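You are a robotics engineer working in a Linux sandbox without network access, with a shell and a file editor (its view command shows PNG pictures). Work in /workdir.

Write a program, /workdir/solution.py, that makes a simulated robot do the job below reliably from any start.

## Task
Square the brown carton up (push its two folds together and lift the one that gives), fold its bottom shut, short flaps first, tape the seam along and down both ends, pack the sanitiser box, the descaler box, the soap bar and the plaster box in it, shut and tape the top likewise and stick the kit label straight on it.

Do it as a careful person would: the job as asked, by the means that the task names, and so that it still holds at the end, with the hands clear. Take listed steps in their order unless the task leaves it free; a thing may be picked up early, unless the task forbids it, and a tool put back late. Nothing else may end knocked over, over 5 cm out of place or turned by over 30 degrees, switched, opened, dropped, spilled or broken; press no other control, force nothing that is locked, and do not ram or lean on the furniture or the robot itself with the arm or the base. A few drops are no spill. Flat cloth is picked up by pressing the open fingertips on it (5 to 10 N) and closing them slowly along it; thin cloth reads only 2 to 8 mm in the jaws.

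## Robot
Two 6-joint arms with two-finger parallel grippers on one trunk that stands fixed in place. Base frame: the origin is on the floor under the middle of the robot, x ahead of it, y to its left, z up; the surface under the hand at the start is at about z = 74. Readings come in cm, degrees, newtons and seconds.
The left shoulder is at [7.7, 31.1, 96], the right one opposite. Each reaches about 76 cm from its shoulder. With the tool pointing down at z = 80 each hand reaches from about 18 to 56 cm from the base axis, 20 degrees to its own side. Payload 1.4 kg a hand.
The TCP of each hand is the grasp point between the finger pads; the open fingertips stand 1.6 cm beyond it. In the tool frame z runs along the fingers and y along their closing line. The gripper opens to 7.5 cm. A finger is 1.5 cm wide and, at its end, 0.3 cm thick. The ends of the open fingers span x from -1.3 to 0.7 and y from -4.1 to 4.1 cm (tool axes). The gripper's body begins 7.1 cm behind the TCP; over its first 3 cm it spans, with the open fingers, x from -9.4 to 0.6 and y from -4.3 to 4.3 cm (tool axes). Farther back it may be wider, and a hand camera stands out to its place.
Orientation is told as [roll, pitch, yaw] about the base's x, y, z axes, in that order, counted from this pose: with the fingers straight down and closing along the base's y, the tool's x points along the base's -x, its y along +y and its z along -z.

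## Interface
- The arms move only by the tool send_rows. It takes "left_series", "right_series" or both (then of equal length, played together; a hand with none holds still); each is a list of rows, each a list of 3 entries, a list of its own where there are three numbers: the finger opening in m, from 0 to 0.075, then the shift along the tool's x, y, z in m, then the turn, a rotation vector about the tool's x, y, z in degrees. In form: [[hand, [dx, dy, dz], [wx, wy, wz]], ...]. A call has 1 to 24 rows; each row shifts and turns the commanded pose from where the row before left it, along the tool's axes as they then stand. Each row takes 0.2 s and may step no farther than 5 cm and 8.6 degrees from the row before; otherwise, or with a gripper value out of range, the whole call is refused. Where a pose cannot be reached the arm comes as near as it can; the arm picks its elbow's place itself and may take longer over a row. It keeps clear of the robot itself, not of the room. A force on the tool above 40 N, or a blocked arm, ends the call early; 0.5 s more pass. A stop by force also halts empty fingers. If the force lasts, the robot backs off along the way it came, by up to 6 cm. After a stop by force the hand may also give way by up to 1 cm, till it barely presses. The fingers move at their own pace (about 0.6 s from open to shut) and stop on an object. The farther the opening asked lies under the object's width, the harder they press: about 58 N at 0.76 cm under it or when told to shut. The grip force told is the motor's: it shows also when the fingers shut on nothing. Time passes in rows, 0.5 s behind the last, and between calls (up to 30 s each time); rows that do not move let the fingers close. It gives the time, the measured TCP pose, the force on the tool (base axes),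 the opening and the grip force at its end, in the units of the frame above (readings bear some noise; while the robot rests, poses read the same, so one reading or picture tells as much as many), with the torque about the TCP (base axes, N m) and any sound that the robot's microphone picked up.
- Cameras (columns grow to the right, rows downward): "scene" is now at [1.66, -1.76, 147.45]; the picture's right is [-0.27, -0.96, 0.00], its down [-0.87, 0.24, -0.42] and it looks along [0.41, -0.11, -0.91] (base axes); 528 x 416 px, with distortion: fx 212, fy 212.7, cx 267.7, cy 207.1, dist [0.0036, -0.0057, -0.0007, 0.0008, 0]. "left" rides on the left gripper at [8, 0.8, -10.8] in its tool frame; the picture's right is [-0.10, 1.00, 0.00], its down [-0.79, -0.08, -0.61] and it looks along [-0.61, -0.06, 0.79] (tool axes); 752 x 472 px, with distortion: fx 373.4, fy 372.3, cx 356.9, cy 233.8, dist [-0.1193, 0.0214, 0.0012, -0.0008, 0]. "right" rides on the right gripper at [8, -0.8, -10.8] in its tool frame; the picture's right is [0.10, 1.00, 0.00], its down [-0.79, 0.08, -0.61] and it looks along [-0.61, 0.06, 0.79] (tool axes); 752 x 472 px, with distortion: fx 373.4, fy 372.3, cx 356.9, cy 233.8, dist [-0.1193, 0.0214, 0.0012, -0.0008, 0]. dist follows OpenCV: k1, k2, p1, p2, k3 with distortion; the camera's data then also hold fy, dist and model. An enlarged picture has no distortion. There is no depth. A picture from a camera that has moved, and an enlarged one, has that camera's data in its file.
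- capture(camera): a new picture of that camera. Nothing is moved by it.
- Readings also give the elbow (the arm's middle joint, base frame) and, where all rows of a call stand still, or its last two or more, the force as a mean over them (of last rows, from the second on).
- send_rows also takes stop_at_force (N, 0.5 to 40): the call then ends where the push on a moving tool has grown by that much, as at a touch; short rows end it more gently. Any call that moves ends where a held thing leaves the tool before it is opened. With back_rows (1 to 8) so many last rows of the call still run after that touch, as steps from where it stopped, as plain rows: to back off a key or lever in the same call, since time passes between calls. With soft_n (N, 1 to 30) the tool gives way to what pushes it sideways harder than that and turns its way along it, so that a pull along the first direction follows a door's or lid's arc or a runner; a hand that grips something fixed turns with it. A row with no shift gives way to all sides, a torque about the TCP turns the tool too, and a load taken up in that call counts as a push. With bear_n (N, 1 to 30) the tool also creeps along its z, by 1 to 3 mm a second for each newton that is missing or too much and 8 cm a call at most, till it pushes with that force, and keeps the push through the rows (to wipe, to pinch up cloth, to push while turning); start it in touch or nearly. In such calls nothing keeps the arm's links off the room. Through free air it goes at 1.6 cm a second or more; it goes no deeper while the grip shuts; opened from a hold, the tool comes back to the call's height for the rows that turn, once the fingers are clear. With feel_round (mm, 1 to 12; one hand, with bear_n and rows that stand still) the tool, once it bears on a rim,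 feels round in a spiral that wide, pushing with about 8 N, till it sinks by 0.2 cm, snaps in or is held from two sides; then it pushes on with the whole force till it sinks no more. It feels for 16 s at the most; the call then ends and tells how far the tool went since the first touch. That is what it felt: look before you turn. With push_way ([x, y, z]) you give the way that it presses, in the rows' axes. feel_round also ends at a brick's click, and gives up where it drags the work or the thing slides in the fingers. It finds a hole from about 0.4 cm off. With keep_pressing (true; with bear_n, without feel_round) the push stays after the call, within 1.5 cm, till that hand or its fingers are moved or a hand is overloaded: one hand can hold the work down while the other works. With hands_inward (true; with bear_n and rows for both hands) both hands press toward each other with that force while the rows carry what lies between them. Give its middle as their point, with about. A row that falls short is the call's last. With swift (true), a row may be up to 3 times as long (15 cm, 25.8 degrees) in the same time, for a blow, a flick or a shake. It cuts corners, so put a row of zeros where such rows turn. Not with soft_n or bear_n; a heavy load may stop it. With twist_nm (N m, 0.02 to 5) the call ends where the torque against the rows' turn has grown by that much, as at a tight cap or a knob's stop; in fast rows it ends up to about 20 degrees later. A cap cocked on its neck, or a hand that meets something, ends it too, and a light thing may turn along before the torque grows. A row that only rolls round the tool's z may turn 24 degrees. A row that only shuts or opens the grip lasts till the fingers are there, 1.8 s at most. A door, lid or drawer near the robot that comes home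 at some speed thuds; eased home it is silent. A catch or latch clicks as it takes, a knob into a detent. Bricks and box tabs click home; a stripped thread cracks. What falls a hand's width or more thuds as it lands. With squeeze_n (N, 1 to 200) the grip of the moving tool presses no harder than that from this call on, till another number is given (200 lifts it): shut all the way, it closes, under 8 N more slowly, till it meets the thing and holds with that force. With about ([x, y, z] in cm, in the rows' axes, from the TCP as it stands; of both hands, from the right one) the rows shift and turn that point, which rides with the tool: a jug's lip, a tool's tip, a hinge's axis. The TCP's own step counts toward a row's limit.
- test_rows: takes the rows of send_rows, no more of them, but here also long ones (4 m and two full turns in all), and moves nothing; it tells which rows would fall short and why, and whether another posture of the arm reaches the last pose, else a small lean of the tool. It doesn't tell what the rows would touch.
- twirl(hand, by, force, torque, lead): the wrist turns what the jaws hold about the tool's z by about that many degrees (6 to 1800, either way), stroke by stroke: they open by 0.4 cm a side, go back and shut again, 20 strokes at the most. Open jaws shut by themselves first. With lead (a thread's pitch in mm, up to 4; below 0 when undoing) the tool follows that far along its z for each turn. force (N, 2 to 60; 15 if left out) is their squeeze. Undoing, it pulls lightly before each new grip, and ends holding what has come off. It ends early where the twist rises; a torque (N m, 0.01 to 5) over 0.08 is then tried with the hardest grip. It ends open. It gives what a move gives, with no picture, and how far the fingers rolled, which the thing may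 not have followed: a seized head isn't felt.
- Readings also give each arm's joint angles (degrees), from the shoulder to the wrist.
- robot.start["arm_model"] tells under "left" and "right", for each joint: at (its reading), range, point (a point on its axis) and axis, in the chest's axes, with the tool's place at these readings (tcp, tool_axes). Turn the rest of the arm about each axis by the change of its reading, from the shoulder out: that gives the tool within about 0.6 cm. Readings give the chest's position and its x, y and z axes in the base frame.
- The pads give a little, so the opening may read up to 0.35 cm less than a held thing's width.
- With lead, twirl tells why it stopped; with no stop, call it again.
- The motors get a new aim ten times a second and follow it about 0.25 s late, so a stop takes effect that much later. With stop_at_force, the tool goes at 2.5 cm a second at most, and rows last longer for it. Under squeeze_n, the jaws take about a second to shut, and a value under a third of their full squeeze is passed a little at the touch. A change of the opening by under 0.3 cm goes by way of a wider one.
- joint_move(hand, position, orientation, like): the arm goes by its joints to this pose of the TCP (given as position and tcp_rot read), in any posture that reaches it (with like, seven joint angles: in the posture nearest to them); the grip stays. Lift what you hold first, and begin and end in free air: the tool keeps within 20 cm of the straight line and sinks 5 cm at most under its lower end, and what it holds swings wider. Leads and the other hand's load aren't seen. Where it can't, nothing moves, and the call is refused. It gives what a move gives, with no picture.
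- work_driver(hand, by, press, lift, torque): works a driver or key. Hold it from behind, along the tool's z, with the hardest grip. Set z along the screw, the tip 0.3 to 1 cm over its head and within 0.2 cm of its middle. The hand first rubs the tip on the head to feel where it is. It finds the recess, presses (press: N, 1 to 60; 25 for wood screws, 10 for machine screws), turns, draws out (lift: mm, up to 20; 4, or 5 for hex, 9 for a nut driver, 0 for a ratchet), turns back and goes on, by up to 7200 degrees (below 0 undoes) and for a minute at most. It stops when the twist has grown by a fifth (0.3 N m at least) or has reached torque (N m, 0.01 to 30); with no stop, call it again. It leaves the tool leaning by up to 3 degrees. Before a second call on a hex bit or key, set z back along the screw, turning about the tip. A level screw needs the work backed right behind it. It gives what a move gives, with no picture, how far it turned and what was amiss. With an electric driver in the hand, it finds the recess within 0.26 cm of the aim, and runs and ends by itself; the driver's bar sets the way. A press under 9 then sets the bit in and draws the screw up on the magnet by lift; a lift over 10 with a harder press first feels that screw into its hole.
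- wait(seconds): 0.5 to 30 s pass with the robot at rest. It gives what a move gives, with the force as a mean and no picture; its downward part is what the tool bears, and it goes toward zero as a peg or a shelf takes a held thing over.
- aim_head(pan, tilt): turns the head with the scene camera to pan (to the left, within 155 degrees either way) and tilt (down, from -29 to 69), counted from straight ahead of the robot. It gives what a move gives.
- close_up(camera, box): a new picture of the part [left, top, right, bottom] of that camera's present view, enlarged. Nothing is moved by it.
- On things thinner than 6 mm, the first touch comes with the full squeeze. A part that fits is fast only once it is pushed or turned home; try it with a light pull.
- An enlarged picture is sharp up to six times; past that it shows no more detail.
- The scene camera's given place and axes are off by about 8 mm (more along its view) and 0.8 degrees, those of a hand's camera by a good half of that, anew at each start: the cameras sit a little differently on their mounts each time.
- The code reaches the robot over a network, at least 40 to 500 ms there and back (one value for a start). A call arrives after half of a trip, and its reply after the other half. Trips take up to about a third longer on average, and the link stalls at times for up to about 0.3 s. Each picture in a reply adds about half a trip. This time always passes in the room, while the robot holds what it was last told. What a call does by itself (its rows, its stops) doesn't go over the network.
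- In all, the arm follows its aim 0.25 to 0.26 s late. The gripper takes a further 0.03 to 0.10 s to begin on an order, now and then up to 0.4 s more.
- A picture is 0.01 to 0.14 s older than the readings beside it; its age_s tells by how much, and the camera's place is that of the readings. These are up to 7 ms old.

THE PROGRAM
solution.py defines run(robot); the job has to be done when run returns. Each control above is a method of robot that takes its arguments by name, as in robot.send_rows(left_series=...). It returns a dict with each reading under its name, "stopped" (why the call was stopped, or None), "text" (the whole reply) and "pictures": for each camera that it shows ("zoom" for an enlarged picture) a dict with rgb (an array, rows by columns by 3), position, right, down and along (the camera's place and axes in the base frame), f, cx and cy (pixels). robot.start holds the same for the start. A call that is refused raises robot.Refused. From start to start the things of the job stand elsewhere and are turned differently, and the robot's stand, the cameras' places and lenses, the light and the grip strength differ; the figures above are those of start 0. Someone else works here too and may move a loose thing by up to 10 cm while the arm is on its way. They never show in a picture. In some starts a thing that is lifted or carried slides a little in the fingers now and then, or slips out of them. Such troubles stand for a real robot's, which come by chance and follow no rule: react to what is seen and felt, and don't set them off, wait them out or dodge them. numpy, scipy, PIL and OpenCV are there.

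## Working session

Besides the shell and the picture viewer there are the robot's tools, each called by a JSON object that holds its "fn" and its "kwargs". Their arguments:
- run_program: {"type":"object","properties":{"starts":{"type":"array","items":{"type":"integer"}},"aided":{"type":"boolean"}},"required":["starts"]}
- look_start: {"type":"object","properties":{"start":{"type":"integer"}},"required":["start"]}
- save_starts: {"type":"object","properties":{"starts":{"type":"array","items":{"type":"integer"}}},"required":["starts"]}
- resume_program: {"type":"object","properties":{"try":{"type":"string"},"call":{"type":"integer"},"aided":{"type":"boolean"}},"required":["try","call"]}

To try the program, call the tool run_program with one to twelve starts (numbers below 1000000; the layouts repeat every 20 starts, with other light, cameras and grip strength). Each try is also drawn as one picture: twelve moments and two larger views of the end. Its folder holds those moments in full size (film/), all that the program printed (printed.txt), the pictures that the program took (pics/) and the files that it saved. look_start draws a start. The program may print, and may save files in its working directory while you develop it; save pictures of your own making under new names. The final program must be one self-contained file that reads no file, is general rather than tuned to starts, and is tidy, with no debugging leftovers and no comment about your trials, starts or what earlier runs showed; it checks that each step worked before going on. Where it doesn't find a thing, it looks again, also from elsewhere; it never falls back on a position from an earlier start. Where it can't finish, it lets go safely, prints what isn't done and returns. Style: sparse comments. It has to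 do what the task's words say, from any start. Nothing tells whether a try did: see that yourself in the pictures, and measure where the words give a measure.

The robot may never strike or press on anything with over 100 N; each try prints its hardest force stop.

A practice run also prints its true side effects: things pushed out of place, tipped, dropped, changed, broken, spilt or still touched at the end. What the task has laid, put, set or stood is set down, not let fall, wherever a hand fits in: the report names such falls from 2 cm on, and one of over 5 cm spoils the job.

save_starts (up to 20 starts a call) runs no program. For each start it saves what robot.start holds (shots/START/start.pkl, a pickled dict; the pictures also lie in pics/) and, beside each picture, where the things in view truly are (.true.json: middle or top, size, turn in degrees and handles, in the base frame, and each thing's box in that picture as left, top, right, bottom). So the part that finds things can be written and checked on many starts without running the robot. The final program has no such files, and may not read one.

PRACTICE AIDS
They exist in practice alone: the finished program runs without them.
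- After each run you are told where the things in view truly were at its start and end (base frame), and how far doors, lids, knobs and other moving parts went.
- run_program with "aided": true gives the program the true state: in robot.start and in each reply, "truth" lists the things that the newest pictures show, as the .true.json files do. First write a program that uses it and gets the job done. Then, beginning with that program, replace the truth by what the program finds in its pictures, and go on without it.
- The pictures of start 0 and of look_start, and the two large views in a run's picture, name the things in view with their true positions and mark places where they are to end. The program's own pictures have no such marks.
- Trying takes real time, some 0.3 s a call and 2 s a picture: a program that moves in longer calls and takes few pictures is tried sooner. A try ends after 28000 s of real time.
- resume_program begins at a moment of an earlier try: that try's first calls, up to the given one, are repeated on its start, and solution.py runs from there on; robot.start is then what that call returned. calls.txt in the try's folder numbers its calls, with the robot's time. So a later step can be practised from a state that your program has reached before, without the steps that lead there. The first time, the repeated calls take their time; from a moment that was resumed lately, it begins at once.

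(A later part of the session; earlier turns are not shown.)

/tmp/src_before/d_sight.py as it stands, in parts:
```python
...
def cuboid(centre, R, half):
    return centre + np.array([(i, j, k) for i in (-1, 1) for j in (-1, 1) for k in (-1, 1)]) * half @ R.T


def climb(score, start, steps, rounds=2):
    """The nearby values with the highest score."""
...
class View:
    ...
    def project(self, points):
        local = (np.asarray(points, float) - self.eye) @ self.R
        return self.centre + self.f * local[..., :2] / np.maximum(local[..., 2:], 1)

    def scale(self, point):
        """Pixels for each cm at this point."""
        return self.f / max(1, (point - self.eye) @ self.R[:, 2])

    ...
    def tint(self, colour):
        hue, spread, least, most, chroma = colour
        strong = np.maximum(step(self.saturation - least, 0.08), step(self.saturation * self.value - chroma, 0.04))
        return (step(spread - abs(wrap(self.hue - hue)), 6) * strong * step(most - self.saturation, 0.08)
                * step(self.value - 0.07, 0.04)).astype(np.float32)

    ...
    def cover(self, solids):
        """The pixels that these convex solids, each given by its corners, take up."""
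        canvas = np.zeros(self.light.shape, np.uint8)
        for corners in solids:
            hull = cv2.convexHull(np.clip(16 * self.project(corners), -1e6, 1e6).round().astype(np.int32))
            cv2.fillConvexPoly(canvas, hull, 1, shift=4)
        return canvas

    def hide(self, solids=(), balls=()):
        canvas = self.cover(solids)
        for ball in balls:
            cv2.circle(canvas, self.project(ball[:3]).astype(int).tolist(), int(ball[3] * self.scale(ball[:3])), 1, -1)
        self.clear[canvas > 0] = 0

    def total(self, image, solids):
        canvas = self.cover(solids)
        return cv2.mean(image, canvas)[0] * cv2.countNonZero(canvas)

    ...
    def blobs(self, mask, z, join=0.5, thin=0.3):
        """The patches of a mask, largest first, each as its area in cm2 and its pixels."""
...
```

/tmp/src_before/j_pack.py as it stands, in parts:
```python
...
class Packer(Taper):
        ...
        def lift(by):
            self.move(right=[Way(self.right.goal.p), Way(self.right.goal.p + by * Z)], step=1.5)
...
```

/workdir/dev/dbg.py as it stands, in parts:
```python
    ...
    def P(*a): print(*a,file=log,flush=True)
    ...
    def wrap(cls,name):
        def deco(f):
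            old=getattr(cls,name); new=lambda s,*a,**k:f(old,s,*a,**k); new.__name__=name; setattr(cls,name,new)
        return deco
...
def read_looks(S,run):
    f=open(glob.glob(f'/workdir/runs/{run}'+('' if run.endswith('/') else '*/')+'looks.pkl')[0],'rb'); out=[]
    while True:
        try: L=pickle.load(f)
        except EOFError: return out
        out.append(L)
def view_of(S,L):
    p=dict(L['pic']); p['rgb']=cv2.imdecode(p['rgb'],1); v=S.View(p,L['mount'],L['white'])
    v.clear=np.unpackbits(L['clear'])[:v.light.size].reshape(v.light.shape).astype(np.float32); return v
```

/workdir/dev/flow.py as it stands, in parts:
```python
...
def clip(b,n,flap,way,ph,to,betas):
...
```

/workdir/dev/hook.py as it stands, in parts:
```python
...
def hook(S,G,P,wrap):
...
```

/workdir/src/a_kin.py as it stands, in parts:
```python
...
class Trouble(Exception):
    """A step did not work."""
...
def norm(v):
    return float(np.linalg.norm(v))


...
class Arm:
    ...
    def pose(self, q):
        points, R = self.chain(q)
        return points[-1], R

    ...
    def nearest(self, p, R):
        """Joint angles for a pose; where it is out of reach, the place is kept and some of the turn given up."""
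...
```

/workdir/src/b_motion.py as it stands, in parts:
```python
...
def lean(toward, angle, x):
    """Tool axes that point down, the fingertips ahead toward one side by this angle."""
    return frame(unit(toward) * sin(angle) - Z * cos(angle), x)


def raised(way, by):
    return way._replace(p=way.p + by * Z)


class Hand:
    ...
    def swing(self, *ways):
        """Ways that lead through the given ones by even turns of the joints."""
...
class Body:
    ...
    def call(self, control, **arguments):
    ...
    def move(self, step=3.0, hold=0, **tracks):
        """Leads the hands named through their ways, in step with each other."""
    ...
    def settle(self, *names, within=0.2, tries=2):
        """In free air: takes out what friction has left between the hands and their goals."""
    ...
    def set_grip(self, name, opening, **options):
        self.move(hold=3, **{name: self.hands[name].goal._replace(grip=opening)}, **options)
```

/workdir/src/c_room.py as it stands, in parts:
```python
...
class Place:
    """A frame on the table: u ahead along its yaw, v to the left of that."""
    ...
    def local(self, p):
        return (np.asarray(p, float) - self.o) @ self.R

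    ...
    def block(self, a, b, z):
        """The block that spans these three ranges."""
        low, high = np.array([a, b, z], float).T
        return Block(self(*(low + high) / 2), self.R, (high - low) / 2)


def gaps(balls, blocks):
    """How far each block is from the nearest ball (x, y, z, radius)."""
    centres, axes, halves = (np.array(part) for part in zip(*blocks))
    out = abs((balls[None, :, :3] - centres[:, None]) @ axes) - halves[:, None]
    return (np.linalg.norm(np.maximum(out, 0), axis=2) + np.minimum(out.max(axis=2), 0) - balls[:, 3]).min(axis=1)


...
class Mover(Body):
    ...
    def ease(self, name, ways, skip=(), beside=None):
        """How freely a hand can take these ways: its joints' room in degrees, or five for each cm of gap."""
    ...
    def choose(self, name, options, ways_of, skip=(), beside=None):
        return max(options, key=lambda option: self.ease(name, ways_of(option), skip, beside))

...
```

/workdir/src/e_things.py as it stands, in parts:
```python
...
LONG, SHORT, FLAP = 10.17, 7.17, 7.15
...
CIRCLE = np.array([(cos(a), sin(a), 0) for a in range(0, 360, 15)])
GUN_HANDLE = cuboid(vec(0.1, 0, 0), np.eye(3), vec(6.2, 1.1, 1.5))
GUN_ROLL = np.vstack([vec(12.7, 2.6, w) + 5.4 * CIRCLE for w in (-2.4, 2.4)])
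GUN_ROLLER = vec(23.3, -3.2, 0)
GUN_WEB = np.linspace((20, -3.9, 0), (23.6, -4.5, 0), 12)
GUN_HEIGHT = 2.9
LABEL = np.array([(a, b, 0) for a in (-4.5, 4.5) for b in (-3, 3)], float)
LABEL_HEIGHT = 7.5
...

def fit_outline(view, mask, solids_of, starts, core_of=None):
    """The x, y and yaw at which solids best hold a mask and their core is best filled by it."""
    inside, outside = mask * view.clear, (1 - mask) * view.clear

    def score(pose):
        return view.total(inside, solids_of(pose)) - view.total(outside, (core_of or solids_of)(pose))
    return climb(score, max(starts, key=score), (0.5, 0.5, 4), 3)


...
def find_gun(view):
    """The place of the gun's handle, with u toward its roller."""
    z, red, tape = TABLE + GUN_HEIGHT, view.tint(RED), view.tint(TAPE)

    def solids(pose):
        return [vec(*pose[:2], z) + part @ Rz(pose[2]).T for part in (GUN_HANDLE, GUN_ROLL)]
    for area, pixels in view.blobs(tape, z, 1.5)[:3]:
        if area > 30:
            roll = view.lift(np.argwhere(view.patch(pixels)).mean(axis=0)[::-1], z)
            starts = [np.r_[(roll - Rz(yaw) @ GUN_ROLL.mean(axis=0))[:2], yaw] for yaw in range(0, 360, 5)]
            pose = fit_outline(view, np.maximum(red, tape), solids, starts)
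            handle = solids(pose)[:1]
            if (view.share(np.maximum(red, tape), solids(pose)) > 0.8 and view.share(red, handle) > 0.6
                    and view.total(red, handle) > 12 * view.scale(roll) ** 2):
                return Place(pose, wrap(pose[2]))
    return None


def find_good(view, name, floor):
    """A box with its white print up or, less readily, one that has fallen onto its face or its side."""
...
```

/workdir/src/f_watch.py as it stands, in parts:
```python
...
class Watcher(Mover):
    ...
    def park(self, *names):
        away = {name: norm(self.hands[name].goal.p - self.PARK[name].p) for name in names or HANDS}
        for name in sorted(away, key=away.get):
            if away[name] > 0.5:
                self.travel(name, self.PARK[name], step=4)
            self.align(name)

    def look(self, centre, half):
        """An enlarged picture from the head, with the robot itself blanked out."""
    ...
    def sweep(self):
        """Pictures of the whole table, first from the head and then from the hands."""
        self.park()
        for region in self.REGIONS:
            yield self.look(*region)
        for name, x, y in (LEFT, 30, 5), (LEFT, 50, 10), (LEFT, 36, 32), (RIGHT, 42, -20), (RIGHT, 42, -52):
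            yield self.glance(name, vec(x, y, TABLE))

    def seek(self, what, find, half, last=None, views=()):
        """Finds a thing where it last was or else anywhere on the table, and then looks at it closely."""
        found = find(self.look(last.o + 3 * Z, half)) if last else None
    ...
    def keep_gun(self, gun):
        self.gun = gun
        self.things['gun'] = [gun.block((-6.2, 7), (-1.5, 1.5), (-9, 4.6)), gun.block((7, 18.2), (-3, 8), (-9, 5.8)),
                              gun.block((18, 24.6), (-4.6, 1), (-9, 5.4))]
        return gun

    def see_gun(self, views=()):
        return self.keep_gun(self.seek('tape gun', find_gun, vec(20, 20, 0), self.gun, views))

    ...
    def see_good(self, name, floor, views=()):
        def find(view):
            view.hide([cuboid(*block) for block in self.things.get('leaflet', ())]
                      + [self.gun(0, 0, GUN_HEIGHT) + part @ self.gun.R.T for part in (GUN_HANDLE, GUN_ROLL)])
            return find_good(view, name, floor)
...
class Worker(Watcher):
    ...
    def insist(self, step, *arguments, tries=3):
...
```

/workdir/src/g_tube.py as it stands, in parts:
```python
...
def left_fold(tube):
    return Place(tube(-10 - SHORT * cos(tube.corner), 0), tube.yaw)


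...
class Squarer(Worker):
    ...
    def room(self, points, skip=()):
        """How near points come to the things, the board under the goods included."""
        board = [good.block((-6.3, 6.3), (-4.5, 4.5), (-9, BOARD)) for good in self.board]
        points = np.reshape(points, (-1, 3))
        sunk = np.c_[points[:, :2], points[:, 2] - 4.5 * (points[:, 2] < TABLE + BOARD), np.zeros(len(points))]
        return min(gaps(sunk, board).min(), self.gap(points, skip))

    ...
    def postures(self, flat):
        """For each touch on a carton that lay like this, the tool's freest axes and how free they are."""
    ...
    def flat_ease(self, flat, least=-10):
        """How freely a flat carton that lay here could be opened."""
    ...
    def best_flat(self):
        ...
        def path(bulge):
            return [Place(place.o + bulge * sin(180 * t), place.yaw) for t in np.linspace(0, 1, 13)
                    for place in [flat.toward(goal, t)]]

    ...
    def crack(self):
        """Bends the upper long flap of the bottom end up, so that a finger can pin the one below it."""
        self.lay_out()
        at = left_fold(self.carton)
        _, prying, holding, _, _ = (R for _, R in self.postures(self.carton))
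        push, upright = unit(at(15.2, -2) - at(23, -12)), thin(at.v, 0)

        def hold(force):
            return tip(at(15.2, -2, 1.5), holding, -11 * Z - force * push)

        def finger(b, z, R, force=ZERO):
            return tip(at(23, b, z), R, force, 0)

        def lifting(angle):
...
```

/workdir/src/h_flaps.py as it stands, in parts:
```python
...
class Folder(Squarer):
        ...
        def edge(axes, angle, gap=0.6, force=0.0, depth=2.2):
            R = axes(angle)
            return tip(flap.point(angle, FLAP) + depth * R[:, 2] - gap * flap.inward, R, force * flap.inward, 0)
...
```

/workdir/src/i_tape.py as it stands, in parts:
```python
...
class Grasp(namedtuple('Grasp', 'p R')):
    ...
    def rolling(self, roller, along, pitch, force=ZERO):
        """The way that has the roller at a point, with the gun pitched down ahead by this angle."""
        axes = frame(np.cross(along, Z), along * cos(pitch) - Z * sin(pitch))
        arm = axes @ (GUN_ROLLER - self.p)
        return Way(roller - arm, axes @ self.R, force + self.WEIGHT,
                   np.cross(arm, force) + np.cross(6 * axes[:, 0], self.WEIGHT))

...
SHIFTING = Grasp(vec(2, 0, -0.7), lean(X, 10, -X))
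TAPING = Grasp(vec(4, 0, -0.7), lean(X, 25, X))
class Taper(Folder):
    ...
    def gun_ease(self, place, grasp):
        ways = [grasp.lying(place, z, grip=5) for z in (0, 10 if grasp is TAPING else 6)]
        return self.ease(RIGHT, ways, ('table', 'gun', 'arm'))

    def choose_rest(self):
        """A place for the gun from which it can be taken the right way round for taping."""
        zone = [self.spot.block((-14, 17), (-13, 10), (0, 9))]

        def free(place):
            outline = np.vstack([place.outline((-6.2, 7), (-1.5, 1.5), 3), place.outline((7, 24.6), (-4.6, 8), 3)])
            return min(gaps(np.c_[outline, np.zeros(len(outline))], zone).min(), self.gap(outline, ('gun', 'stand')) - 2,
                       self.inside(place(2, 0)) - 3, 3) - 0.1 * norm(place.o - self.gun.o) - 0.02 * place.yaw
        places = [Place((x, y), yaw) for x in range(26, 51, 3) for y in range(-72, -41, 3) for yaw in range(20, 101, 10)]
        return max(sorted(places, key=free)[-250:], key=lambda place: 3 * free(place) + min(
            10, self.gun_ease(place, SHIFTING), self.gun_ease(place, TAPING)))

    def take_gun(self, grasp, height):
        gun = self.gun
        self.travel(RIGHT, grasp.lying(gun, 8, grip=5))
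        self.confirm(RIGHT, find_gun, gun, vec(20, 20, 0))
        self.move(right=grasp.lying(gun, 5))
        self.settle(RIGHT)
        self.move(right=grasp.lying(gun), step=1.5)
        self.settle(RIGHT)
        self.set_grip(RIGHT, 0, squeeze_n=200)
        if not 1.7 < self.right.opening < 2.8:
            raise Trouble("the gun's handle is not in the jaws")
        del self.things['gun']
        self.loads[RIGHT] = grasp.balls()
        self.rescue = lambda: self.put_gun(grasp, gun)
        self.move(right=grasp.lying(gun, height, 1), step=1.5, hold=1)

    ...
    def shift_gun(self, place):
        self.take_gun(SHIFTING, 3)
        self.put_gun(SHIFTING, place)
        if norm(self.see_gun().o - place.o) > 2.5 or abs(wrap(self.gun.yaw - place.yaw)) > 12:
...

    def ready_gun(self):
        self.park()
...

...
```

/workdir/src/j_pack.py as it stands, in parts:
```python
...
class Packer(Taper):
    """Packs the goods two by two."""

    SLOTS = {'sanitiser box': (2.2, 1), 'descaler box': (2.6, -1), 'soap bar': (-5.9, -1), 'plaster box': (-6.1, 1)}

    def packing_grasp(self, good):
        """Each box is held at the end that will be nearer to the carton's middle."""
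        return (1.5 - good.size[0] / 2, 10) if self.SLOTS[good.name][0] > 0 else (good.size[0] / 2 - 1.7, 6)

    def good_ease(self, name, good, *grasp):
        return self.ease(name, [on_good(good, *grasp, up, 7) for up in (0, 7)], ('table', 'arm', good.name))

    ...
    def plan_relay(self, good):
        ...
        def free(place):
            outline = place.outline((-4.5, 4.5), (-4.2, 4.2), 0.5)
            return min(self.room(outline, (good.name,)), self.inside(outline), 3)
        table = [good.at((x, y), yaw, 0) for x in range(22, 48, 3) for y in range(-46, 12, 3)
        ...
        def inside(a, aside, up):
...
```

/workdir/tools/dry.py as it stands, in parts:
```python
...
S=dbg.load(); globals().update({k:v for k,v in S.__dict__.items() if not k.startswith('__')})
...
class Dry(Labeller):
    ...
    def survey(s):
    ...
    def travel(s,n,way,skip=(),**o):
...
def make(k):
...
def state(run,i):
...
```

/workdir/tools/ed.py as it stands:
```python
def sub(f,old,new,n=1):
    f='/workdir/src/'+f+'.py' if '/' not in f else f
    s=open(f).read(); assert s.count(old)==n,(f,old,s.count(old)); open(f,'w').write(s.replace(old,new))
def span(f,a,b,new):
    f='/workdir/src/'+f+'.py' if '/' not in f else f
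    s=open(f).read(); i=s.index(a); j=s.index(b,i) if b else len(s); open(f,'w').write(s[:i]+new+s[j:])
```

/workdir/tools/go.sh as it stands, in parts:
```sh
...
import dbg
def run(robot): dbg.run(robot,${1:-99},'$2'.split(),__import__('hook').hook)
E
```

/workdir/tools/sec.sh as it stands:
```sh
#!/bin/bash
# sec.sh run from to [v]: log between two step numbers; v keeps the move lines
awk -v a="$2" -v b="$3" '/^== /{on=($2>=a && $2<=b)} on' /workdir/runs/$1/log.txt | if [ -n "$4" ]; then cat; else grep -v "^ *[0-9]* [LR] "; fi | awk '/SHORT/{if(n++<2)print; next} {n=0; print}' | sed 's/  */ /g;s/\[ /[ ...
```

View /workdir/view/a.png

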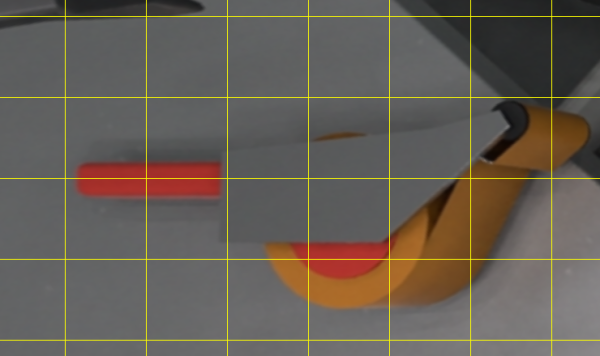

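```bash
cd /workdir; tools/sec.sh 118_start81 2 2 v | sed 's/ bw=178//;s/ up\[.*//;s/ o 0.0[0-9]* / /' | cut -c1-105 | grep -v "\[2[56][.0-9]* -*4[67]" | sed -n '39,56p'; python - <<'E'
import sys; sys.path.insert(0,'tools')
from looks import *
ims=[]
for run in '118_start78/','116_start55/':
    Ls=dbg.read_looks(S,run); L=[l for l in Ls if l['step']=='tape' and 'red tape gun' in l['T'] and l['T']['red tape gun']['tilt']>45 and l['T']['red tape gun']['centre'][2]<82]
    L=L[0]; v=dbg.view_of(S,L); t=L['T']['red tape gun']; print(run,L['k'],t)
    c=v.project(np.array(t['centre'])).astype(int); r=int(19*v.scale(np.array(t['centre']))); ims.append(cv2.resize((np.clip(v.rgb*1.2,0,1)*255).astype(np.uint8)[max(0,c[1]-r):c[1]+r,max(0,c[0]-r):c[0]+r],(360,360)))
Ls=dbg.read_looks(S,'118_start81/'); L=[l for l in Ls if l['by']=='confirm_carton'][-1]; v=dbg.view_of(S,L); ims.append(cv2.resize((np.clip(v.rgb*1.2,0,1)*255).astype(np.uint8),(457,360)))
cv2.imwrite('view/a.png',np.hstack(ims)[...,::-1])
from dry import *
s=state('118_start81',2); print(s.edge.o,[(g.o,g.yaw) for g in s.board]); b=s.best_flat(); print(b.values,s.flat_ease(b),[(round(e,1),round(np.degrees(np.arccos(-R[2,2])))) for e,R in s.postures(b)])
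for k in range(20):
    s=make(k); s.survey(); b=s.best_flat(); print(k,b.values[:3],round(s.flat_ease(b)),[round(np.degrees(np.arccos(-R[2,2]))) for e,R in s.postures(b)][2],end='; ')
E
```

```text
 97 R [28.9 -30.8 74.4] err [-0.3 0.1 1.1] [0 0 0] F [0 1 3] ld 0.0 C[44 -27.9 72] 75
 98 L [42.1 -25.7 76.7] err [0.1 -0.1 0.5] [-1 -1 1] F [0 0 2] ld 1.8 C[44 -27.9 72] 75
 99 L [42.1 -25.7 76.5] err [-0.2 -0.2 0.4] [-1 -1 0] F [0 2 6] ld 6.1 C[44 -27.8 71.9] 75
 100 R [30.4 -31.2 75.8] err [-0.2 0.2 0] [0 0 0] F [-3 0 2] ld 2.5 C[44 -27.8 71.9] 74
 101 R [29.9 -31.1 75.4] err [0 0.3 0] [1 0 0] F [-3 -2 1] ld 3.2 C[44.1 -27.8 71.9] 74
 102 R [32.6 -31.8 80.8] err [4 -0.1 3.3] [0 -10 1] F [0 0 -2] ld 0.5 C[45.5 -27.5 71.9] 79
 104 R [29.6 -31 78.8] err [-0.6 0.1 -0.6] [0 1 0] F [0 0 1] ld 0.3 C[45.5 -27.5 71.9] 79
 105 L [45.5 -21.2 83] err [0 0.1 -0.5] [0 0 0] F [3 -4 -1] ld 1.4 C[45.5 -27.6 72] 79
 105 R [28.4 -30.7 83.4] err [0 0.1 0.1] [1 0 -1] F [1 0 -2] ld 0.7
 see#38 lyi [45 -29 -101 4 0 4 0 0] m=0.97 err [0.1 -0.2 0] 0.3 2.0 [0, 0, -, 0]
!! crack, try 1: the flap did not come up
 flat#39 lyi [45 -29 -101 4 0 0 0 0] m=0.95 err [0.1 -0.2 0] 0.4 2.0 [0, 0, -, 0]
 117 L [43.5 -25.7 79] err [-0.2 0 0.1] [-3 -2 1] F [-2 3 0] ld 0.9 C[45.5 -27.6 72] 79
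 119 R [30.6 -31.9 76.9] err [-0.5 0 -0.3] [0 1 0] F [0 0 1] ld 0.4 C[45.5 -27.6 72] 79
 120 R [30.6 -31.9 76.9] err [-0.3 0.1 -0.1] [0 1 0] F [-1 0 0] ld 0.3 C[45.5 -27.6 72] 79
 121 R [30.6 -31.9 76.9] err [0 0 0] [0 0 0] F [0 0 0] ld 0.6 C[45.5 -27.6 72] 79
 123 R [30.6 -31.9 74.4] err [-0.3 0.1 1.1] [0 0 0] F [0 0 4] ld 0.0 C[45.5 -27.6 72] 79
 124 L [43.5 -25.7 76.7] err [0.1 0 0.3] [-3 -2 1] F [-2 2 2] ld 1.2 C[45.5 -27.6 72] 79
118_start78/ 66 {'name': 'red tape gun', 'centre': [45.8, -51.9, 78.9], 'size': [30.7, 12.5, 5.8], 'yaw': -141.0, 'tilt': 90, 'foot_top_z': [67.6, 90.3], 'handles': [[53.1, -46.1, 77.2]]}
Traceback (most recent call last):
  File "<stdin>", line 6, in <module>
IndexError: list index out of range
```

View /workdir/view/a.png

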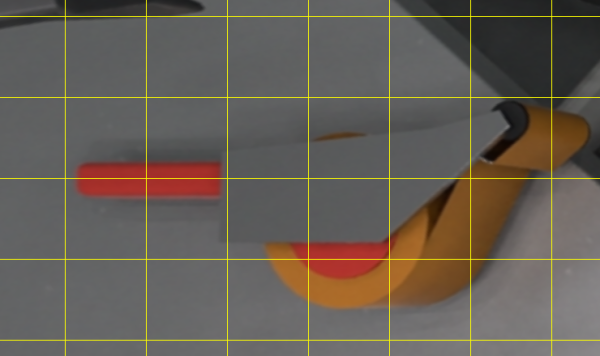

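```bash
cd /workdir; cat > /tmp/t2.py <<'E'
import sys; sys.path.insert(0,'tools')
from looks import *
ims=[]
for run,k in ('118_start78/',66),('118_start78/',69),('116_start55/',50):
    try:
        L=dbg.read_looks(S,run)[k-1]; v=dbg.view_of(S,L); t=L['T'].get('red tape gun'); print(run,k,t); p=np.array(t['centre'] if t else (57.7,-64,78.6))
        c=v.project(p).astype(int); r=int(19*v.scale(p)); ims.append(cv2.resize((np.clip(v.rgb*1.2,0,1)*255).astype(np.uint8)[max(0,c[1]-r):c[1]+r,max(0,c[0]-r):c[0]+r],(330,330)))
    except Exception as e: print(run,e)
Ls=dbg.read_looks(S,'118_start81/'); L=[l for l in Ls if l['by']=='confirm_carton'][-1]; v=dbg.view_of(S,L); ims.append(cv2.resize((np.clip(v.rgb*1.2,0,1)*255).astype(np.uint8),(420,330)))
cv2.imwrite('view/a.png',np.hstack(ims)[...,::-1])
from dry import *
s=state('118_start81',2); print(s.edge.o,[(g.o,round(g.yaw)) for g in s.board]); b=s.best_flat(); print(b.values,s.flat_ease(b),[(round(e,1),round(np.degrees(np.arccos(-R[2,2])))) for e,R in s.postures(b)])
for k in (1,5,7,12,13,16,17):
    s=make(k); s.survey(); b=s.best_flat(); print(k,b.values[:3],round(s.flat_ease(b)),[round(np.degrees(np.arccos(-R[2,2]))) for e,R in s.postures(b)][2],end='; ')
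E
python /tmp/t2.py; grep -h -c . /dev/null; for r in runs/11[78]_*; do echo -n "${r#runs/} "; awk '/^== 2/{on=1} /^== 3/{on=0} on' $r/log.txt | grep -B40 -m1 "see#" | grep -o "flat#.* lyi \[[^]]*\]\|bbf=-[0-9]*\|ftf=-[0-9]*\|fbf=-[0-9]*\|btf=-[0-9]*" | awk '/flat/{f=$3" "$4" "$5" "$6} !/flat/{split($0,a,"=");if(a[2]<m)m=a[2]} END{printf "%s %s; ", f,m}'; done
```

```text
118_start78/ 66 {'name': 'red tape gun', 'centre': [45.8, -51.9, 78.9], 'size': [30.7, 12.5, 5.8], 'yaw': -141.0, 'tilt': 90, 'foot_top_z': [67.6, 90.3], 'handles': [[53.1, -46.1, 77.2]]}
118_start78/ 69 {'name': 'red tape gun', 'centre': [45.8, -51.9, 78.9], 'size': [30.7, 12.5, 5.8], 'yaw': -141.0, 'tilt': 90, 'foot_top_z': [67.6, 90.3], 'handles': [[53.1, -46.1, 77.2]]}
116_start55/ 50 {'name': 'red tape gun', 'centre': [57.7, -64.1, 78.6], 'size': [30.7, 12.5, 5.8], 'yaw': 17.0, 'tilt': 90, 'foot_top_z': [70.6, 86.5], 'handles': [[49.0, -66.7, 75.8]]}
[19.  0. 74.] [(array([33.2, -8. , 74. ]), 1), (array([21.2, -8.6, 74. ]), 5), (array([32.7,  0.3, 74. ]), 1), (array([20.7, -0.2, 74. ]), 5)]
[  43.   -28.  -110.     3.5    0.     0.     0.     0. ] -5.0415534623907305 [(np.float64(-1.5), 39), (np.float64(-3.8), 30), (np.float64(3.3), 44), (np.float64(7.3), 10), (8, 18)]
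1 [  44.  -28. -110.] -4 44; 5 [  46.  -18. -100.] 2 30; 7 [  46.  -26. -100.] 5 44; 12 [  45.  -28. -100.] 0 44; 13 [ 48. -24. -90.] 7 44; 16 [ 47. -24. -95.] 8 44; 17 [  47.  -24. -100.] 8 44; 0
117_start60 [ 48 -21 -89 -43; 117_start61 [ 47 -25 -100 ; 117_start62 [ 48 -14 -81 -39; 117_start63 [ 50 -20 -91 -42; 117_start64 [ 50 -22 -89 -48; 117_start65 [ 47 -18 -98 -36; 117_start66 [ 49 -20 -86 -38; 117_start67 [ 48 -24 -93 -44; 117_start68 [ 49 -18 -88 -37; 117_start69 [ 51 -22 -85 -42; 117_start70 [ 48 -14 -82 -36; 117_start71 [ 48 -12 -85 -32; 118_start72 [ 47 -28 -96 -10; 118_start73 [ 48 -25 -88 -44; 118_start74 [ 47 -20 -83 -36; 118_start75 [ 48 -14 -81 -37; 118_start76 [ 48 -24 -94 -39; 118_start77 [ 49 -25 -100 -42; 118_start78 [ 49 -18 -98 -38; 118_start79 [ 50 -15 -89 -33; 118_start81 [ 44 -29 -106 ; 118_start83 [ 51 -21 -91 -42; 118_start84 [ 49 -22 -89 -47; 118_start85 [ 46 -19 -98 -38; 
```

View /workdir/view/a.png

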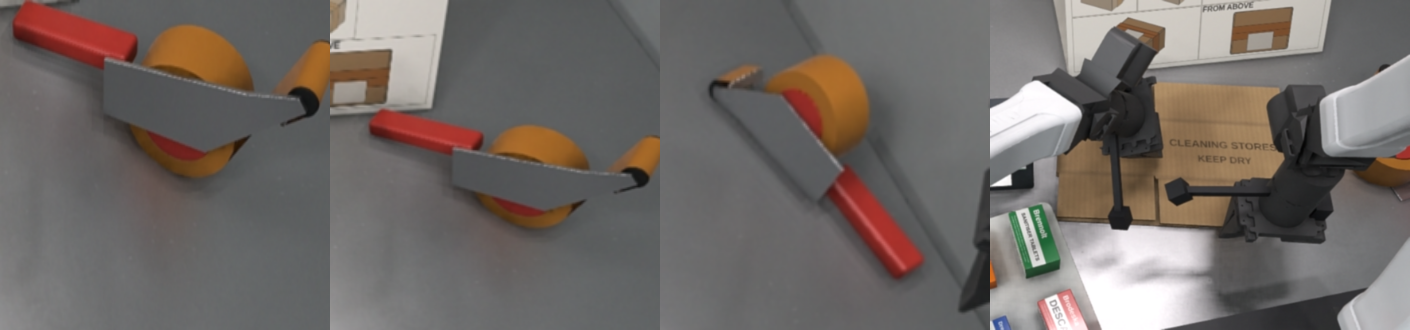

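```bash
cd /workdir; cat > /tmp/e3.py <<'E'
from ed import *
sub('src/e_things.py','''GUN_HEIGHT = 2.9
''','''GUN_NOSE = np.vstack([GUN_ROLLER + w * Z + 1.4 * CIRCLE for w in (-2.4, 2.4)])
GUN_PLATE = np.array([(5, -1.6, -2.8), (5, 3.9, -2.8), (15.2, 3.9, -2.8), (22.9, -3.3, -2.8), (22.3, -4.1, -2.8)])
GUN_HEIGHT = 2.9
''')
sub('src/e_things.py','''def fit_outline(''','''class Gun(Place):
    """The tape gun about its handle, with u toward its roller; one that has fallen may lie rolled round u."""

    PITCH_AND_HEIGHT = {0: (0, GUN_HEIGHT), 90: (6.7, 1.8), 180: (3.7, 2.1), -90: (20.5, 3.2)}

    def __init__(self, pose, roll=0):
        super().__init__(pose, wrap(pose[2]))
        pitch, self.height = self.PITCH_AND_HEIGHT[roll]
        self.roll, self.axes = roll, self.R @ Ry(-pitch) @ Rx(roll)

    def points(self, part):
        return self(0, 0, self.height) + part @ self.axes.T


def fit_outline(''')
sub('src/e_things.py','''                return Place(pose, wrap(pose[2]))
    return None
''','''                return Gun(pose)
    return None


def find_fallen_gun(view):
    """The gun whichever way up it lies; its grey side plate may hide part of the roll."""
    red, tape = view.tint(RED), view.tint(TAPE)
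    coloured = np.maximum(red, tape) * view.clear

    def match(gun, around):
        shown = view.cover([gun.points(part) for part in (GUN_HANDLE, GUN_ROLL, GUN_NOSE)])
        if gun.axes[:, 2] @ (view.eye - gun.o) < 0:
            shown[view.cover([gun.points(GUN_PLATE)]) > 0] = 0
        both = cv2.mean(around, shown)[0] * cv2.countNonZero(shown)
        return both / (around.sum() + cv2.countNonZero(shown) - both + 1)
    best = (0.5, None)
    for area, pixels in view.blobs(tape, TABLE + 5, 1.5)[:2]:
        if area < 15:
            continue
        middle = view.lift(pixels.mean(axis=0), TABLE + 5)
        around = coloured * view.cover([middle + 23 * CIRCLE])
        for roll in Gun.PITCH_AND_HEIGHT:
            starts = [np.r_[(middle - Gun((0, 0, yaw), roll).points(vec(a, 2.6, 0)))[:2], yaw]
                      for yaw in range(0, 360, 10) for a in (12.7, 15.5)]

            def score(pose):
                return match(Gun(pose, roll), around)
            gun = Gun(climb(score, max(starts, key=score), (1.5, 1.5, 6), 3), roll)
            if view.total(red, [gun.points(GUN_HANDLE)]) > 12 * view.scale(middle) ** 2:
                best = max(best, (match(gun, around), gun), key=lambda pair: pair[0])
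    return best[1]
''')
sub('src/f_watch.py','''        return self.keep_gun(self.seek('tape gun', find_gun, vec(20, 20, 0), self.gun, views))''',
'''        def find(view):
            return find_gun(view) or (find_fallen_gun(view) if self.home else None)
        return self.keep_gun(self.seek('tape gun', find, vec(22, 22, 0), self.gun, views))''')
sub('src/f_watch.py','''        self.gun = gun
        self.things['gun'] = [gun.block((-6.2, 7), (-1.5, 1.5), (-9, 4.6)), gun.block((7, 18.2), (-3, 8), (-9, 5.8)),
                              gun.block((18, 24.6), (-4.6, 1), (-9, 5.4))]
''','''        self.gun = gun
        self.things['gun'] = [gun.block((-6.2, 7), (-1.5, 1.5), (-9, 4.6)), gun.block((7, 18.2), (-3, 8), (-9, 5.8)),
                              gun.block((18, 24.6), (-4.6, 1), (-9, 5.4))]
        if gun.roll:
            self.things['gun'][1:] = [gun.block((6, 25), (-8, 5), (-9, 6.5 if gun.roll == 180 else 13))]
''')
sub('src/f_watch.py','''[self.gun(0, 0, GUN_HEIGHT) + part @ self.gun.R.T for part in (GUN_HANDLE, GUN_ROLL)]''','''[self.gun.points(part) for part in (GUN_HANDLE, GUN_ROLL)]''')
span('src/i_tape.py','    def choose_rest(self):','    def take_gun(','''    def choose_rest(self, ease_of):
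        """A free place for the gun beside the carton, at which the hand has the most ease."""
        zone = [self.spot.block((-14, 17), (-13, 10), (0, 9))]

        def free(place):
            outline = np.vstack([place.outline((-6.2, 7), (-1.5, 1.5), 3), place.outline((7, 24.6), (-4.6, 8), 3)])
            return min(gaps(np.c_[outline, np.zeros(len(outline))], zone).min(), self.gap(outline, ('gun', 'stand')) - 2,
                       self.inside(place(2, 0)) - 3, 3) - 0.1 * norm(place.o - self.home.o) - 0.02 * abs(place.yaw)
        places = [Gun((x, y, yaw)) for x in range(26, 51, 3) for y in range(-72, -41, 3) for yaw in range(-20, 101, 10)]
        return max(sorted(places, key=free)[-400:], key=lambda place: 3 * free(place) + min(10, ease_of(place)))

    def tip_gun(self):
        """Tips a gun that stands on its edge back onto its side plate."""
        roll, push = self.gun.points(GUN_ROLL.mean(axis=0)), -self.gun.axes[:, 2]

        def ways(R):
            return [tip(vec(*(roll + by * push)[:2], TABLE + z), R, grip=0) for by, z in ((-7, 16), (-7, 8.3), (4, 8.3), (4, 16))]
        out = (roll - self.right.arm.base) * vec(1, 1, 0)
        axes = [lean(out, angle, side * self.gun.u) for angle in (10, 20, 30) for side in (1, -1)]
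        first, *others = ways(self.choose(RIGHT, axes, ways, ('gun', 'arm')))
        self.travel(RIGHT, first)
        self.move(right=others, step=1)
        self.park(RIGHT)

    def flip_gun(self):
        """Lifts a gun that lies upside down by the end of its handle till it hangs, and lays it down the other way."""
        gun, skip = self.gun, ('table', 'gun', 'arm')

        def lifting(facing, slant):
            R = lean(gun.u, slant, facing * gun.u)
            return [Way(gun(-3, 0, gun.height + 0.2 + z), R, grip=grip) for z, grip in ((8, 5), (0, 5), (8, 0))]

        def laying(place, facing):
            return [Way(place(24.5 - 27.5 * cos(angle), 0, 3 + z * sin(angle)),
                        lean(place.u, 12 + 0.25 * angle, -facing * place.u), 2 * Z, grip=0)
                    for angle, z in ((80, 29), (80, 25), (65, 25), (50, 26), (35, 27), (20, 27), (0, 0))]
        grasps = {facing: max((self.ease(RIGHT, lifting(facing, slant), skip) - 0.1 * abs(slant), slant)
                              for slant in range(-30, 31, 10)) for facing in (1, -1)}

        def ease_of(place):
            return max((min(grasps[facing][0], self.ease(RIGHT, laying(place, facing)[::3], skip)), facing) for facing in grasps)
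        place = self.choose_rest(lambda place: ease_of(place)[0])
        facing = ease_of(place)[1]
        above, grasp, lifted = lifting(facing, grasps[facing][1])
        hanging, *down = laying(place, facing)
        self.travel(RIGHT, above)
        self.move(right=raised(grasp, 4))
        self.settle(RIGHT)
        self.move(right=grasp, step=1.5)
        self.settle(RIGHT)
        self.set_grip(RIGHT, 0, squeeze_n=16)
        if not 1.7 < self.right.opening < 2.8:
            raise Trouble("the gun's handle is not in the jaws")
        up = [raised(lifted, z)._replace(force=z / 5 * Z) for z in (0, 12, 22)]
        self.move(right=[up[0]] + [Way(*self.right.arm.pose(self.right.arm.nearest(way.p, way.R)[0]), way.force) for way in up[1:]],
                  step=1.5)
        self.move(right=[way._replace(p=vec(*way.p[:2], hanging.p[2])) for way in self.right.swing(hanging)], step=1.2, hold=5)
        self.move(right=down, step=1.2, hold=2)
        self.set_grip(RIGHT, 5)
        self.move(right=Way(down[-1].p + 8 * Z))
        self.keep_gun(place)
        self.park(RIGHT)

    def right_gun(self):
        """Finds the gun, and sets it the right way up if it has fallen."""
        self.park()
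        for _ in range(4):
            if not self.see_gun().roll:
                return self.gun
            if self.gun.roll == 180:
                self.flip_gun()
            else:
                self.tip_gun()
        raise Trouble('the gun does not lie the right way up')

''')
sub('src/i_tape.py','''        self.park()
        if self.gun_ease(self.see_gun(), TAPING) < 4:
            self.shift_gun(self.choose_rest())

    def return_gun(self):
        self.park()
        self.see_gun()
        if norm(self.gun.o - self.home.o)''','''        if self.gun_ease(self.right_gun(), TAPING) < 4:
            self.shift_gun(self.choose_rest(lambda place: min(self.gun_ease(place, grasp) for grasp in (SHIFTING, TAPING))))

    def return_gun(self):
        if norm(self.right_gun().o - self.home.o)''')
sub('src/j_pack.py',"(2.2, 1), 'descaler box': (2.6, -1)","(3.5, 1), 'descaler box': (3.3, -1)")
sub('src/j_pack.py','''            return min(self.room(outline, (good.name,)), self.inside(outline), 3)''','''            beside = (abs(self.carton.local(outline)[:, :2]) - (LONG, SHORT)).max(axis=1).min()
            return min(self.room(outline, (good.name,)), self.inside(outline), beside, 3)''')
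sub('src/g_tube.py','''        at = left_fold(self.carton)
        _, prying, holding, _, _ = (R for _, R in self.postures(self.carton))
''','''        _, (_, prying), (ease, holding), _, _ = self.postures(self.carton)
        at = left_fold(self.carton)
        # At the end of its reach the left arm cannot press hard enough: then both hands work farther to the left.
        if norm(at(15.2, -2) - self.left.arm.base) > 68 or ease < 5:
            at = Place(at(-5.3, 0), at.yaw)
''')
E
PYTHONPATH=tools python /tmp/e3.py; grep -n "def choose_rest\|def take_gun" src/i_tape.py; cat > /tmp/t3.py <<'E'
import sys,time; sys.path.insert(0,'tools')
from dry import *
import dbg
for run,ks in ('118_start78/',(66,67,69,70)),('116_start55/',(50,53)),('118_start77/',(60,61,63)),('117_start63/',(68,)),('118_start76/',(57,58,59,60)):
    Ls=dbg.read_looks(S,run)
    for k in ks:
        L=Ls[k-1]; v=dbg.view_of(S,L); t=L['T'].get('red tape gun'); t0=time.time(); g=find_fallen_gun(v)
        print(run,k,L['by'],t and (t['handles'][0],t['yaw'],t['tilt']),bool(find_gun(v)),g and (g.o[:2],round(g.yaw),g.roll),round(time.time()-t0))
for run in '118_start72','118_start73','118_start76','118_start77','118_start81','117_start67','118_start84':
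    c=[L for L in dbg.read_looks(S,run+'/') if L['step']=='crack'][-1]['carton']; s=state(run,2); print(run,round(norm(left_fold(c)(15.2,-2)-s.left.arm.base),1),[round(e) for e,_ in s.postures(c)],end='; ')
E
python /tmp/t3.py & timeout 100 python tools/dry.py 4 1 2>&1 | cut -c1-330; wait
```

```text
47:    def choose_rest(self, ease_of):
122:    def take_gun(self, grasp, height):
Traceback (most recent call last):
  File "/workdir/tools/dry.py", line 78, in <module>
    for k in sys.argv[1:]: one(int(k))
                           ~~~^^^^^^^^
  File "/workdir/tools/dry.py", line 73, in one
    try: step[0](*step[1:])
         ~~~~~~~^^^^^^^^^^^
  File "/workdir/tools/dry.py", line 20, in survey
    g=T['red tape gun']; s.home=s.keep_gun(Place(g['handles'][0],g['yaw'])); l=T['kit label']; s.label=Place(l['centre'],l['yaw']+90); s.see_label()
                                ~~~~~~~~~~^^^^^^^^^^^^^^^^^^^^^^^^^^^^^^^^^
  File "/workdir/src/f_watch.py", line 182, in keep_gun
    if gun.roll:
       ^^^^^^^^
AttributeError: 'Place' object has no attribute 'roll'
118_start78/ 66 seek ([53.1, -46.1, 77.2], -141.0, 90) False None 1
118_start78/ 67 sweep ([53.1, -46.1, 77.2], -141.0, 90) False (array([ 53.1, -46.5]), -140, -90) 1
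118_start78/ 69 sweep ([53.1, -46.1, 77.2], -141.0, 90) False None 1
118_start78/ 70 seek ([53.1, -46.1, 77.2], -141.0, 90) False (array([ 53.1, -46.6]), -141, -90) 1
116_start55/ 50 see_carton ([49.0, -66.7, 75.8], 17.0, 90) False (array([ 49.6, -66.9]), 17, 90) 1
116_start55/ 53 see_carton ([49.0, -66.7, 75.8], 17.0, 90) False None 1
118_start77/ 60 seek ([35.7, -53.6, 76.1], 69.0, 176) False (array([ 36.2, -53.4]), 69, 180) 1
118_start77/ 61 sweep ([35.7, -53.6, 76.1], 69.0, 176) False None 1
118_start77/ 63 sweep ([35.7, -53.6, 76.1], 69.0, 176) False None 0
117_start63/ 68 seek ([49.0, -58.7, 76.1], 132.0, 176) False (array([ 48.8, -58.5]), 131, 180) 1
118_start76/ 57 confirm_carton None False None 1
118_start76/ 58 see_carton ([31.8, -62.7, 76.9], 23.0, 0) False None 1
118_start76/ 59 seek ([31.8, -62.7, 76.9], 23.0, 0) True (array([ 32.3, -62.9]), 23, 0) 1
118_start76/ 60 see_carton ([31.8, -62.7, 76.9], 23.0, 0) False None 1
118_start72 71.4 [0, 8, -2, 8, 8]; 118_start73 69.4 [4, 8, 7, 8, 8]; 118_start76 69.6 [8, 8, 6, 8, 8]; 118_start77 70.0 [8, 8, 4, 8, 8]; 118_start81 71.2 [-1, 2, 0, 6, 8]; 117_start67 69.8 [8, 8, 5, 8, 8]; 118_start84 69.7 [8, 8, 6, 8, 8]; 
```

```bash
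cd /workdir; cat > /tmp/e4.py <<'E'
from ed import *
sub('src/g_tube.py','if norm(at(15.2, -2) - self.left.arm.base) > 68 or ease < 5:','if ease < 3.5:')
sub('src/f_watch.py','''            return find_gun(view) or (find_fallen_gun(view) if self.home else None)''','''            gun = find_gun(view)
            if gun or not self.home:
                return gun
            view.hide([cuboid(*block) for key in ('carton', 'leaflet') for block in self.things.get(key, ())])
            return find_fallen_gun(view)''')
sub('src/e_things.py','view.blobs(tape, TABLE + 5, 1.5)[:2]','view.blobs(tape, TABLE + 5, 1.5)[:3]')
sub('src/e_things.py','''        both = cv2.mean(around, shown)[0] * cv2.countNonZero(shown)
        return both / (around.sum() + cv2.countNonZero(shown) - both + 1)''','''        both, size = (cv2.mean(image, shown)[0] * cv2.countNonZero(shown) for image in (around, view.clear))
        return both / (around.sum() + size - both + 1)''')
sub('tools/dry.py',"Place(g['handles'][0],g['yaw'])","Gun((*g['handles'][0][:2],g['yaw']))")
E
PYTHONPATH=tools python /tmp/e4.py; cat > /tmp/t3.py <<'E'
import sys,time; sys.path.insert(0,'tools')
from dry import *
import dbg
for run,ks in ('118_start78/',(66,67,69,70)),('118_start77/',(60,63)):
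    Ls=dbg.read_looks(S,run); s=state(run[:-1],10)
    for k in ks:
        L=Ls[k-1]; v=dbg.view_of(S,L); t=L['T'].get('red tape gun')
        v.hide([cuboid(*block) for key in ('carton', 'leaflet') for block in s.things.get(key, ())]); g=find_fallen_gun(v)
        print(run,k,L['by'],t and (t['handles'][0],t['yaw'],t['tilt']),g and (g.o[:2],round(g.yaw),g.roll))
for run,pose,roll in ('118_start77',(35.7,-53.6,69),180),('117_start63',(49,-58.7,132),180),('118_start78',(53.1,-46.1,-141),-90),('116_start55',(49,-66.7,17),90),('118_start76',(31.8,-62.7,23),180),('118_start79',(40,-50,-30),180):
    s=state(run.replace('116_start55','118_start75'),10); s.notes={}; s.stepname='gun'; s.keep_gun(Gun(pose,roll)); s.width=2.2; t0=time.time()
    sg=s.set_grip; s.set_grip=lambda *a,**k:(sg(*a,**k),setattr(s.right,'opening',2.2))
    try: (s.flip_gun if roll==180 else s.tip_gun)()
    except Trouble as t: print(t,[f.lineno for f in traceback.extract_tb(t.__traceback__)])
    print(run,s.gun.o,s.gun.yaw,{k[1:]:round(float(v),1) for k,v in s.notes.items()},round(time.time()-t0))
E
python /tmp/t3.py & timeout 100 python tools/dry.py 4 1 2>&1 | cut -c1-330; wait
```

```text
118_start78/ 66 seek ([53.1, -46.1, 77.2], -141.0, 90) None
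118_start78/ 67 sweep ([53.1, -46.1, 77.2], -141.0, 90) None
118_start78/ 69 sweep ([53.1, -46.1, 77.2], -141.0, 90) None
118_start78/ 70 seek ([53.1, -46.1, 77.2], -141.0, 90) None
118_start77/ 60 seek ([35.7, -53.6, 76.1], 69.0, 176) (array([ 36.2, -53.4]), 69, 180)
118_start77/ 63 sweep ([35.7, -53.6, 76.1], 69.0, 176) None
118_start77 [ 29. -63.  74.] 30.0 {('flip_gun', 'r', 'gun'): -1.5, ('flip_gun', 'r', 'room'): -2.3} 3
117_start63 [ 35. -45.  74.] -10.0 {('flip_gun', 'r', 'gun'): -3.0, ('flip_gun', 'r', 'room'): -4.2} 2
118_start78 [ 53.1 -46.1  74. ] -141.0 {('tip_gun', 'r', 'gun'): -4.8} 0
116_start55 [ 49.  -66.7  74. ] 17.0 {('tip_gun/travel', 'r', 'room'): -11.0, ('tip_gun', 'r', 'room'): -9.9, ('tip_gun', 'r', 'gun'): -5.0, ('tip_gun', 'r', 'wall'): -0.1, ('park/travel', 'r', 'room'): -4.0} 1
118_start76 [ 29. -63.  74.] 30.0 {('flip_gun', 'r', 'gun'): -1.6, ('flip_gun', 'r', 'room'): -2.0} 2
118_start79 [ 26. -63.  74.] 30.0 {('flip_gun', 'r', 'gun'): -1.5, ('flip_gun', 'r', 'room'): -0.0} 2
4 spot [ 42. -18.] -25 slides 1 (-3.6, 20, 1, 0) r10:40,-37 l0:41,4 r10:37,-46 r40:37,-46 r40:37,-46 19s
     shut_near_flap raise_flap BODY -1.5
1 spot [ 42. -27.] -31 slides 1 (-3.6, 40, -1, -15) l0:34,11 l-20:34,11 r-30:28,-37 17s
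     pack take_good/travel l carton 0.1; pack take_good BODY -0.5; pack put_good/travel r carton -0.0; shut_near_flap raise_flap BODY -0.9
```

```bash
cd /workdir; cat > /tmp/e5.py <<'E'
from ed import *
span('src/f_watch.py','''            gun = find_gun(view)
            if gun or''','''        return self.keep_gun(self.seek('tape gun\'''','''            return find_gun(view) or (find_fallen_gun(view) if self.home else None)
''')
span('src/e_things.py','def find_fallen_gun','def find_good(','''def find_fallen_gun(view):
    """The gun whichever way up it lies; its grey side plate may hide part of the roll."""
    red, tape = view.tint(RED), view.tint(TAPE)
    evidence = (2 * np.maximum(red, tape) - 1) * view.clear

    def shown(gun):
        canvas = view.cover([gun.points(part) for part in (GUN_HANDLE, GUN_ROLL, GUN_NOSE)])
        if gun.axes[:, 2] @ (view.eye - gun.o) < 0:
            canvas[view.cover([gun.points(GUN_PLATE)]) > 0] = 0
        return canvas

    def score(gun):
        canvas = shown(gun)
        return cv2.mean(evidence, canvas)[0] * cv2.countNonZero(canvas)
    guns = []
    for area, pixels in view.blobs(tape, TABLE + 5, 1.5)[:3]:
        middle = view.lift(pixels.mean(axis=0), TABLE + 5)
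        for roll in Gun.PITCH_AND_HEIGHT if area > 15 else ():
            start = max((np.r_[(middle - Gun((0, 0, yaw), roll).points(vec(a, b, 0)))[:2], yaw] for yaw in range(0, 360, 10)
                         for a, b in ((12.7, 2.6), (15.5, 2.6), (15, 5.5))), key=lambda pose: score(Gun(pose, roll)))
            gun = Gun(climb(lambda pose: score(Gun(pose, roll)), start, (1.5, 1.5, 6), 3), roll)
            if (score(gun) > 0.6 * (view.clear * shown(gun)).sum()
                    and view.total(red * view.clear, [gun.points(GUN_HANDLE)]) > 12 * view.scale(middle) ** 2):
                guns.append(gun)
    return max(guns, key=score, default=None)


''')
E
PYTHONPATH=tools python /tmp/e5.py; cat > /tmp/t3.py <<'E'
import sys,time; sys.path.insert(0,'tools')
from dry import *
import dbg
for run,ks in ('118_start78/',(66,67,68,69,70)),('116_start55/',(50,53)),('118_start77/',(60,61,63)),('117_start63/',(68,)),('118_start76/',(57,58,59,60)):
    Ls=dbg.read_looks(S,run)
    for k in ks:
        L=Ls[k-1]; v=dbg.view_of(S,L); t=L['T'].get('red tape gun'); g=find_fallen_gun(v)
        print(run,k,t and (t['handles'][0][:2],t['yaw'],t['tilt']),g and (g.o[:2],round(g.yaw),g.roll))
E
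python /tmp/t3.py; cat >> dev/hook.py <<'E'
def guntest(S,G,P,wrap):
    hook(S,G,P,wrap)
    def tell(job,tag):
        job.call('wait',seconds=.5); job.look(job.home.o,S.vec(30,30,0)); t=G.T.get('red tape gun'); P('##',tag,t and (t['handles'][0],t['centre'],t['yaw'],t['tilt']))
    @wrap(S.Body,'move')
    def _(old,s,*a,**k):
        import sys
        old(s,*a,**k)
        if sys._getframe(2).f_code.co_name in('flip_gun','tip_gun') and s.right.goal.p[2]>88: tell(s,f'in {s.right.p}')
    def after(job):
        import traceback
        V=S.vec; y=job.carton.o[1]
        try:
            if job.spot.o[1]<-24.5:
                for st in job.crack,job.open_up,job.stand,job.true_up: G.step=st.__name__; P('==',G.step); job.insist(st)
                return
            G.step='gun'; k=round(job.home.o[0]*10)%3
            if k==0: job.insist(job.flip_gun,tries=1)
            else:
                job.ready_gun(); job.take_gun(S.TAPING,12); job.rescue=None
                w=S.TAPING.rolling(V(57,-42,S.TABLE+(7 if k==1 else 3)),S.Rz(-15)@S.X,8 if k==1 else 25); w=w._replace(R=S.rot((-10 if k==1 else -25)*(S.Rz(-15)@S.X))@w.R) if 0 else w
                job.travel('right',w,('table',),step=2,hold=2); job.set_grip('right',6); job.move(right=S.Way(job.right.p-6*job.right.R[:,2]+5*S.Z)); job.loads['right']=job.loads['right'][:0]; job.keep_gun(S.Gun((40,-42,-15),90)); job.park()
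            tell(job,f'dropped {k}'); job.insist(job.return_gun); tell(job,'end')
        except Exception: P(traceback.format_exc())
    G.after=after
E
tools/go.sh 1 all; sed -i "s/('hook').hook/('hook').guntest/" solution.py
```

```text
118_start78/ 66 ([53.1, -46.1], -141.0, 90) None
118_start78/ 67 ([53.1, -46.1], -141.0, 90) None
118_start78/ 68 ([53.1, -46.1], -141.0, 90) None
118_start78/ 69 ([53.1, -46.1], -141.0, 90) None
118_start78/ 70 ([53.1, -46.1], -141.0, 90) None
116_start55/ 50 ([49.0, -66.7], 17.0, 90) (array([ 49.6, -66.8]), 17, 90)
116_start55/ 53 ([49.0, -66.7], 17.0, 90) None
118_start77/ 60 ([35.7, -53.6], 69.0, 176) (array([ 36.2, -53.3]), 68, 180)
118_start77/ 61 ([35.7, -53.6], 69.0, 176) None
118_start77/ 63 ([35.7, -53.6], 69.0, 176) None
117_start63/ 68 ([49.0, -58.7], 132.0, 176) (array([ 48.8, -58.6]), 131, 180)
118_start76/ 57 None None
118_start76/ 58 ([31.8, -62.7], 23.0, 0) None
118_start76/ 59 ([31.8, -62.7], 23.0, 0) (array([ 32.2, -62.9]), 23, 0)
118_start76/ 60 ([31.8, -62.7], 23.0, 0) None
```

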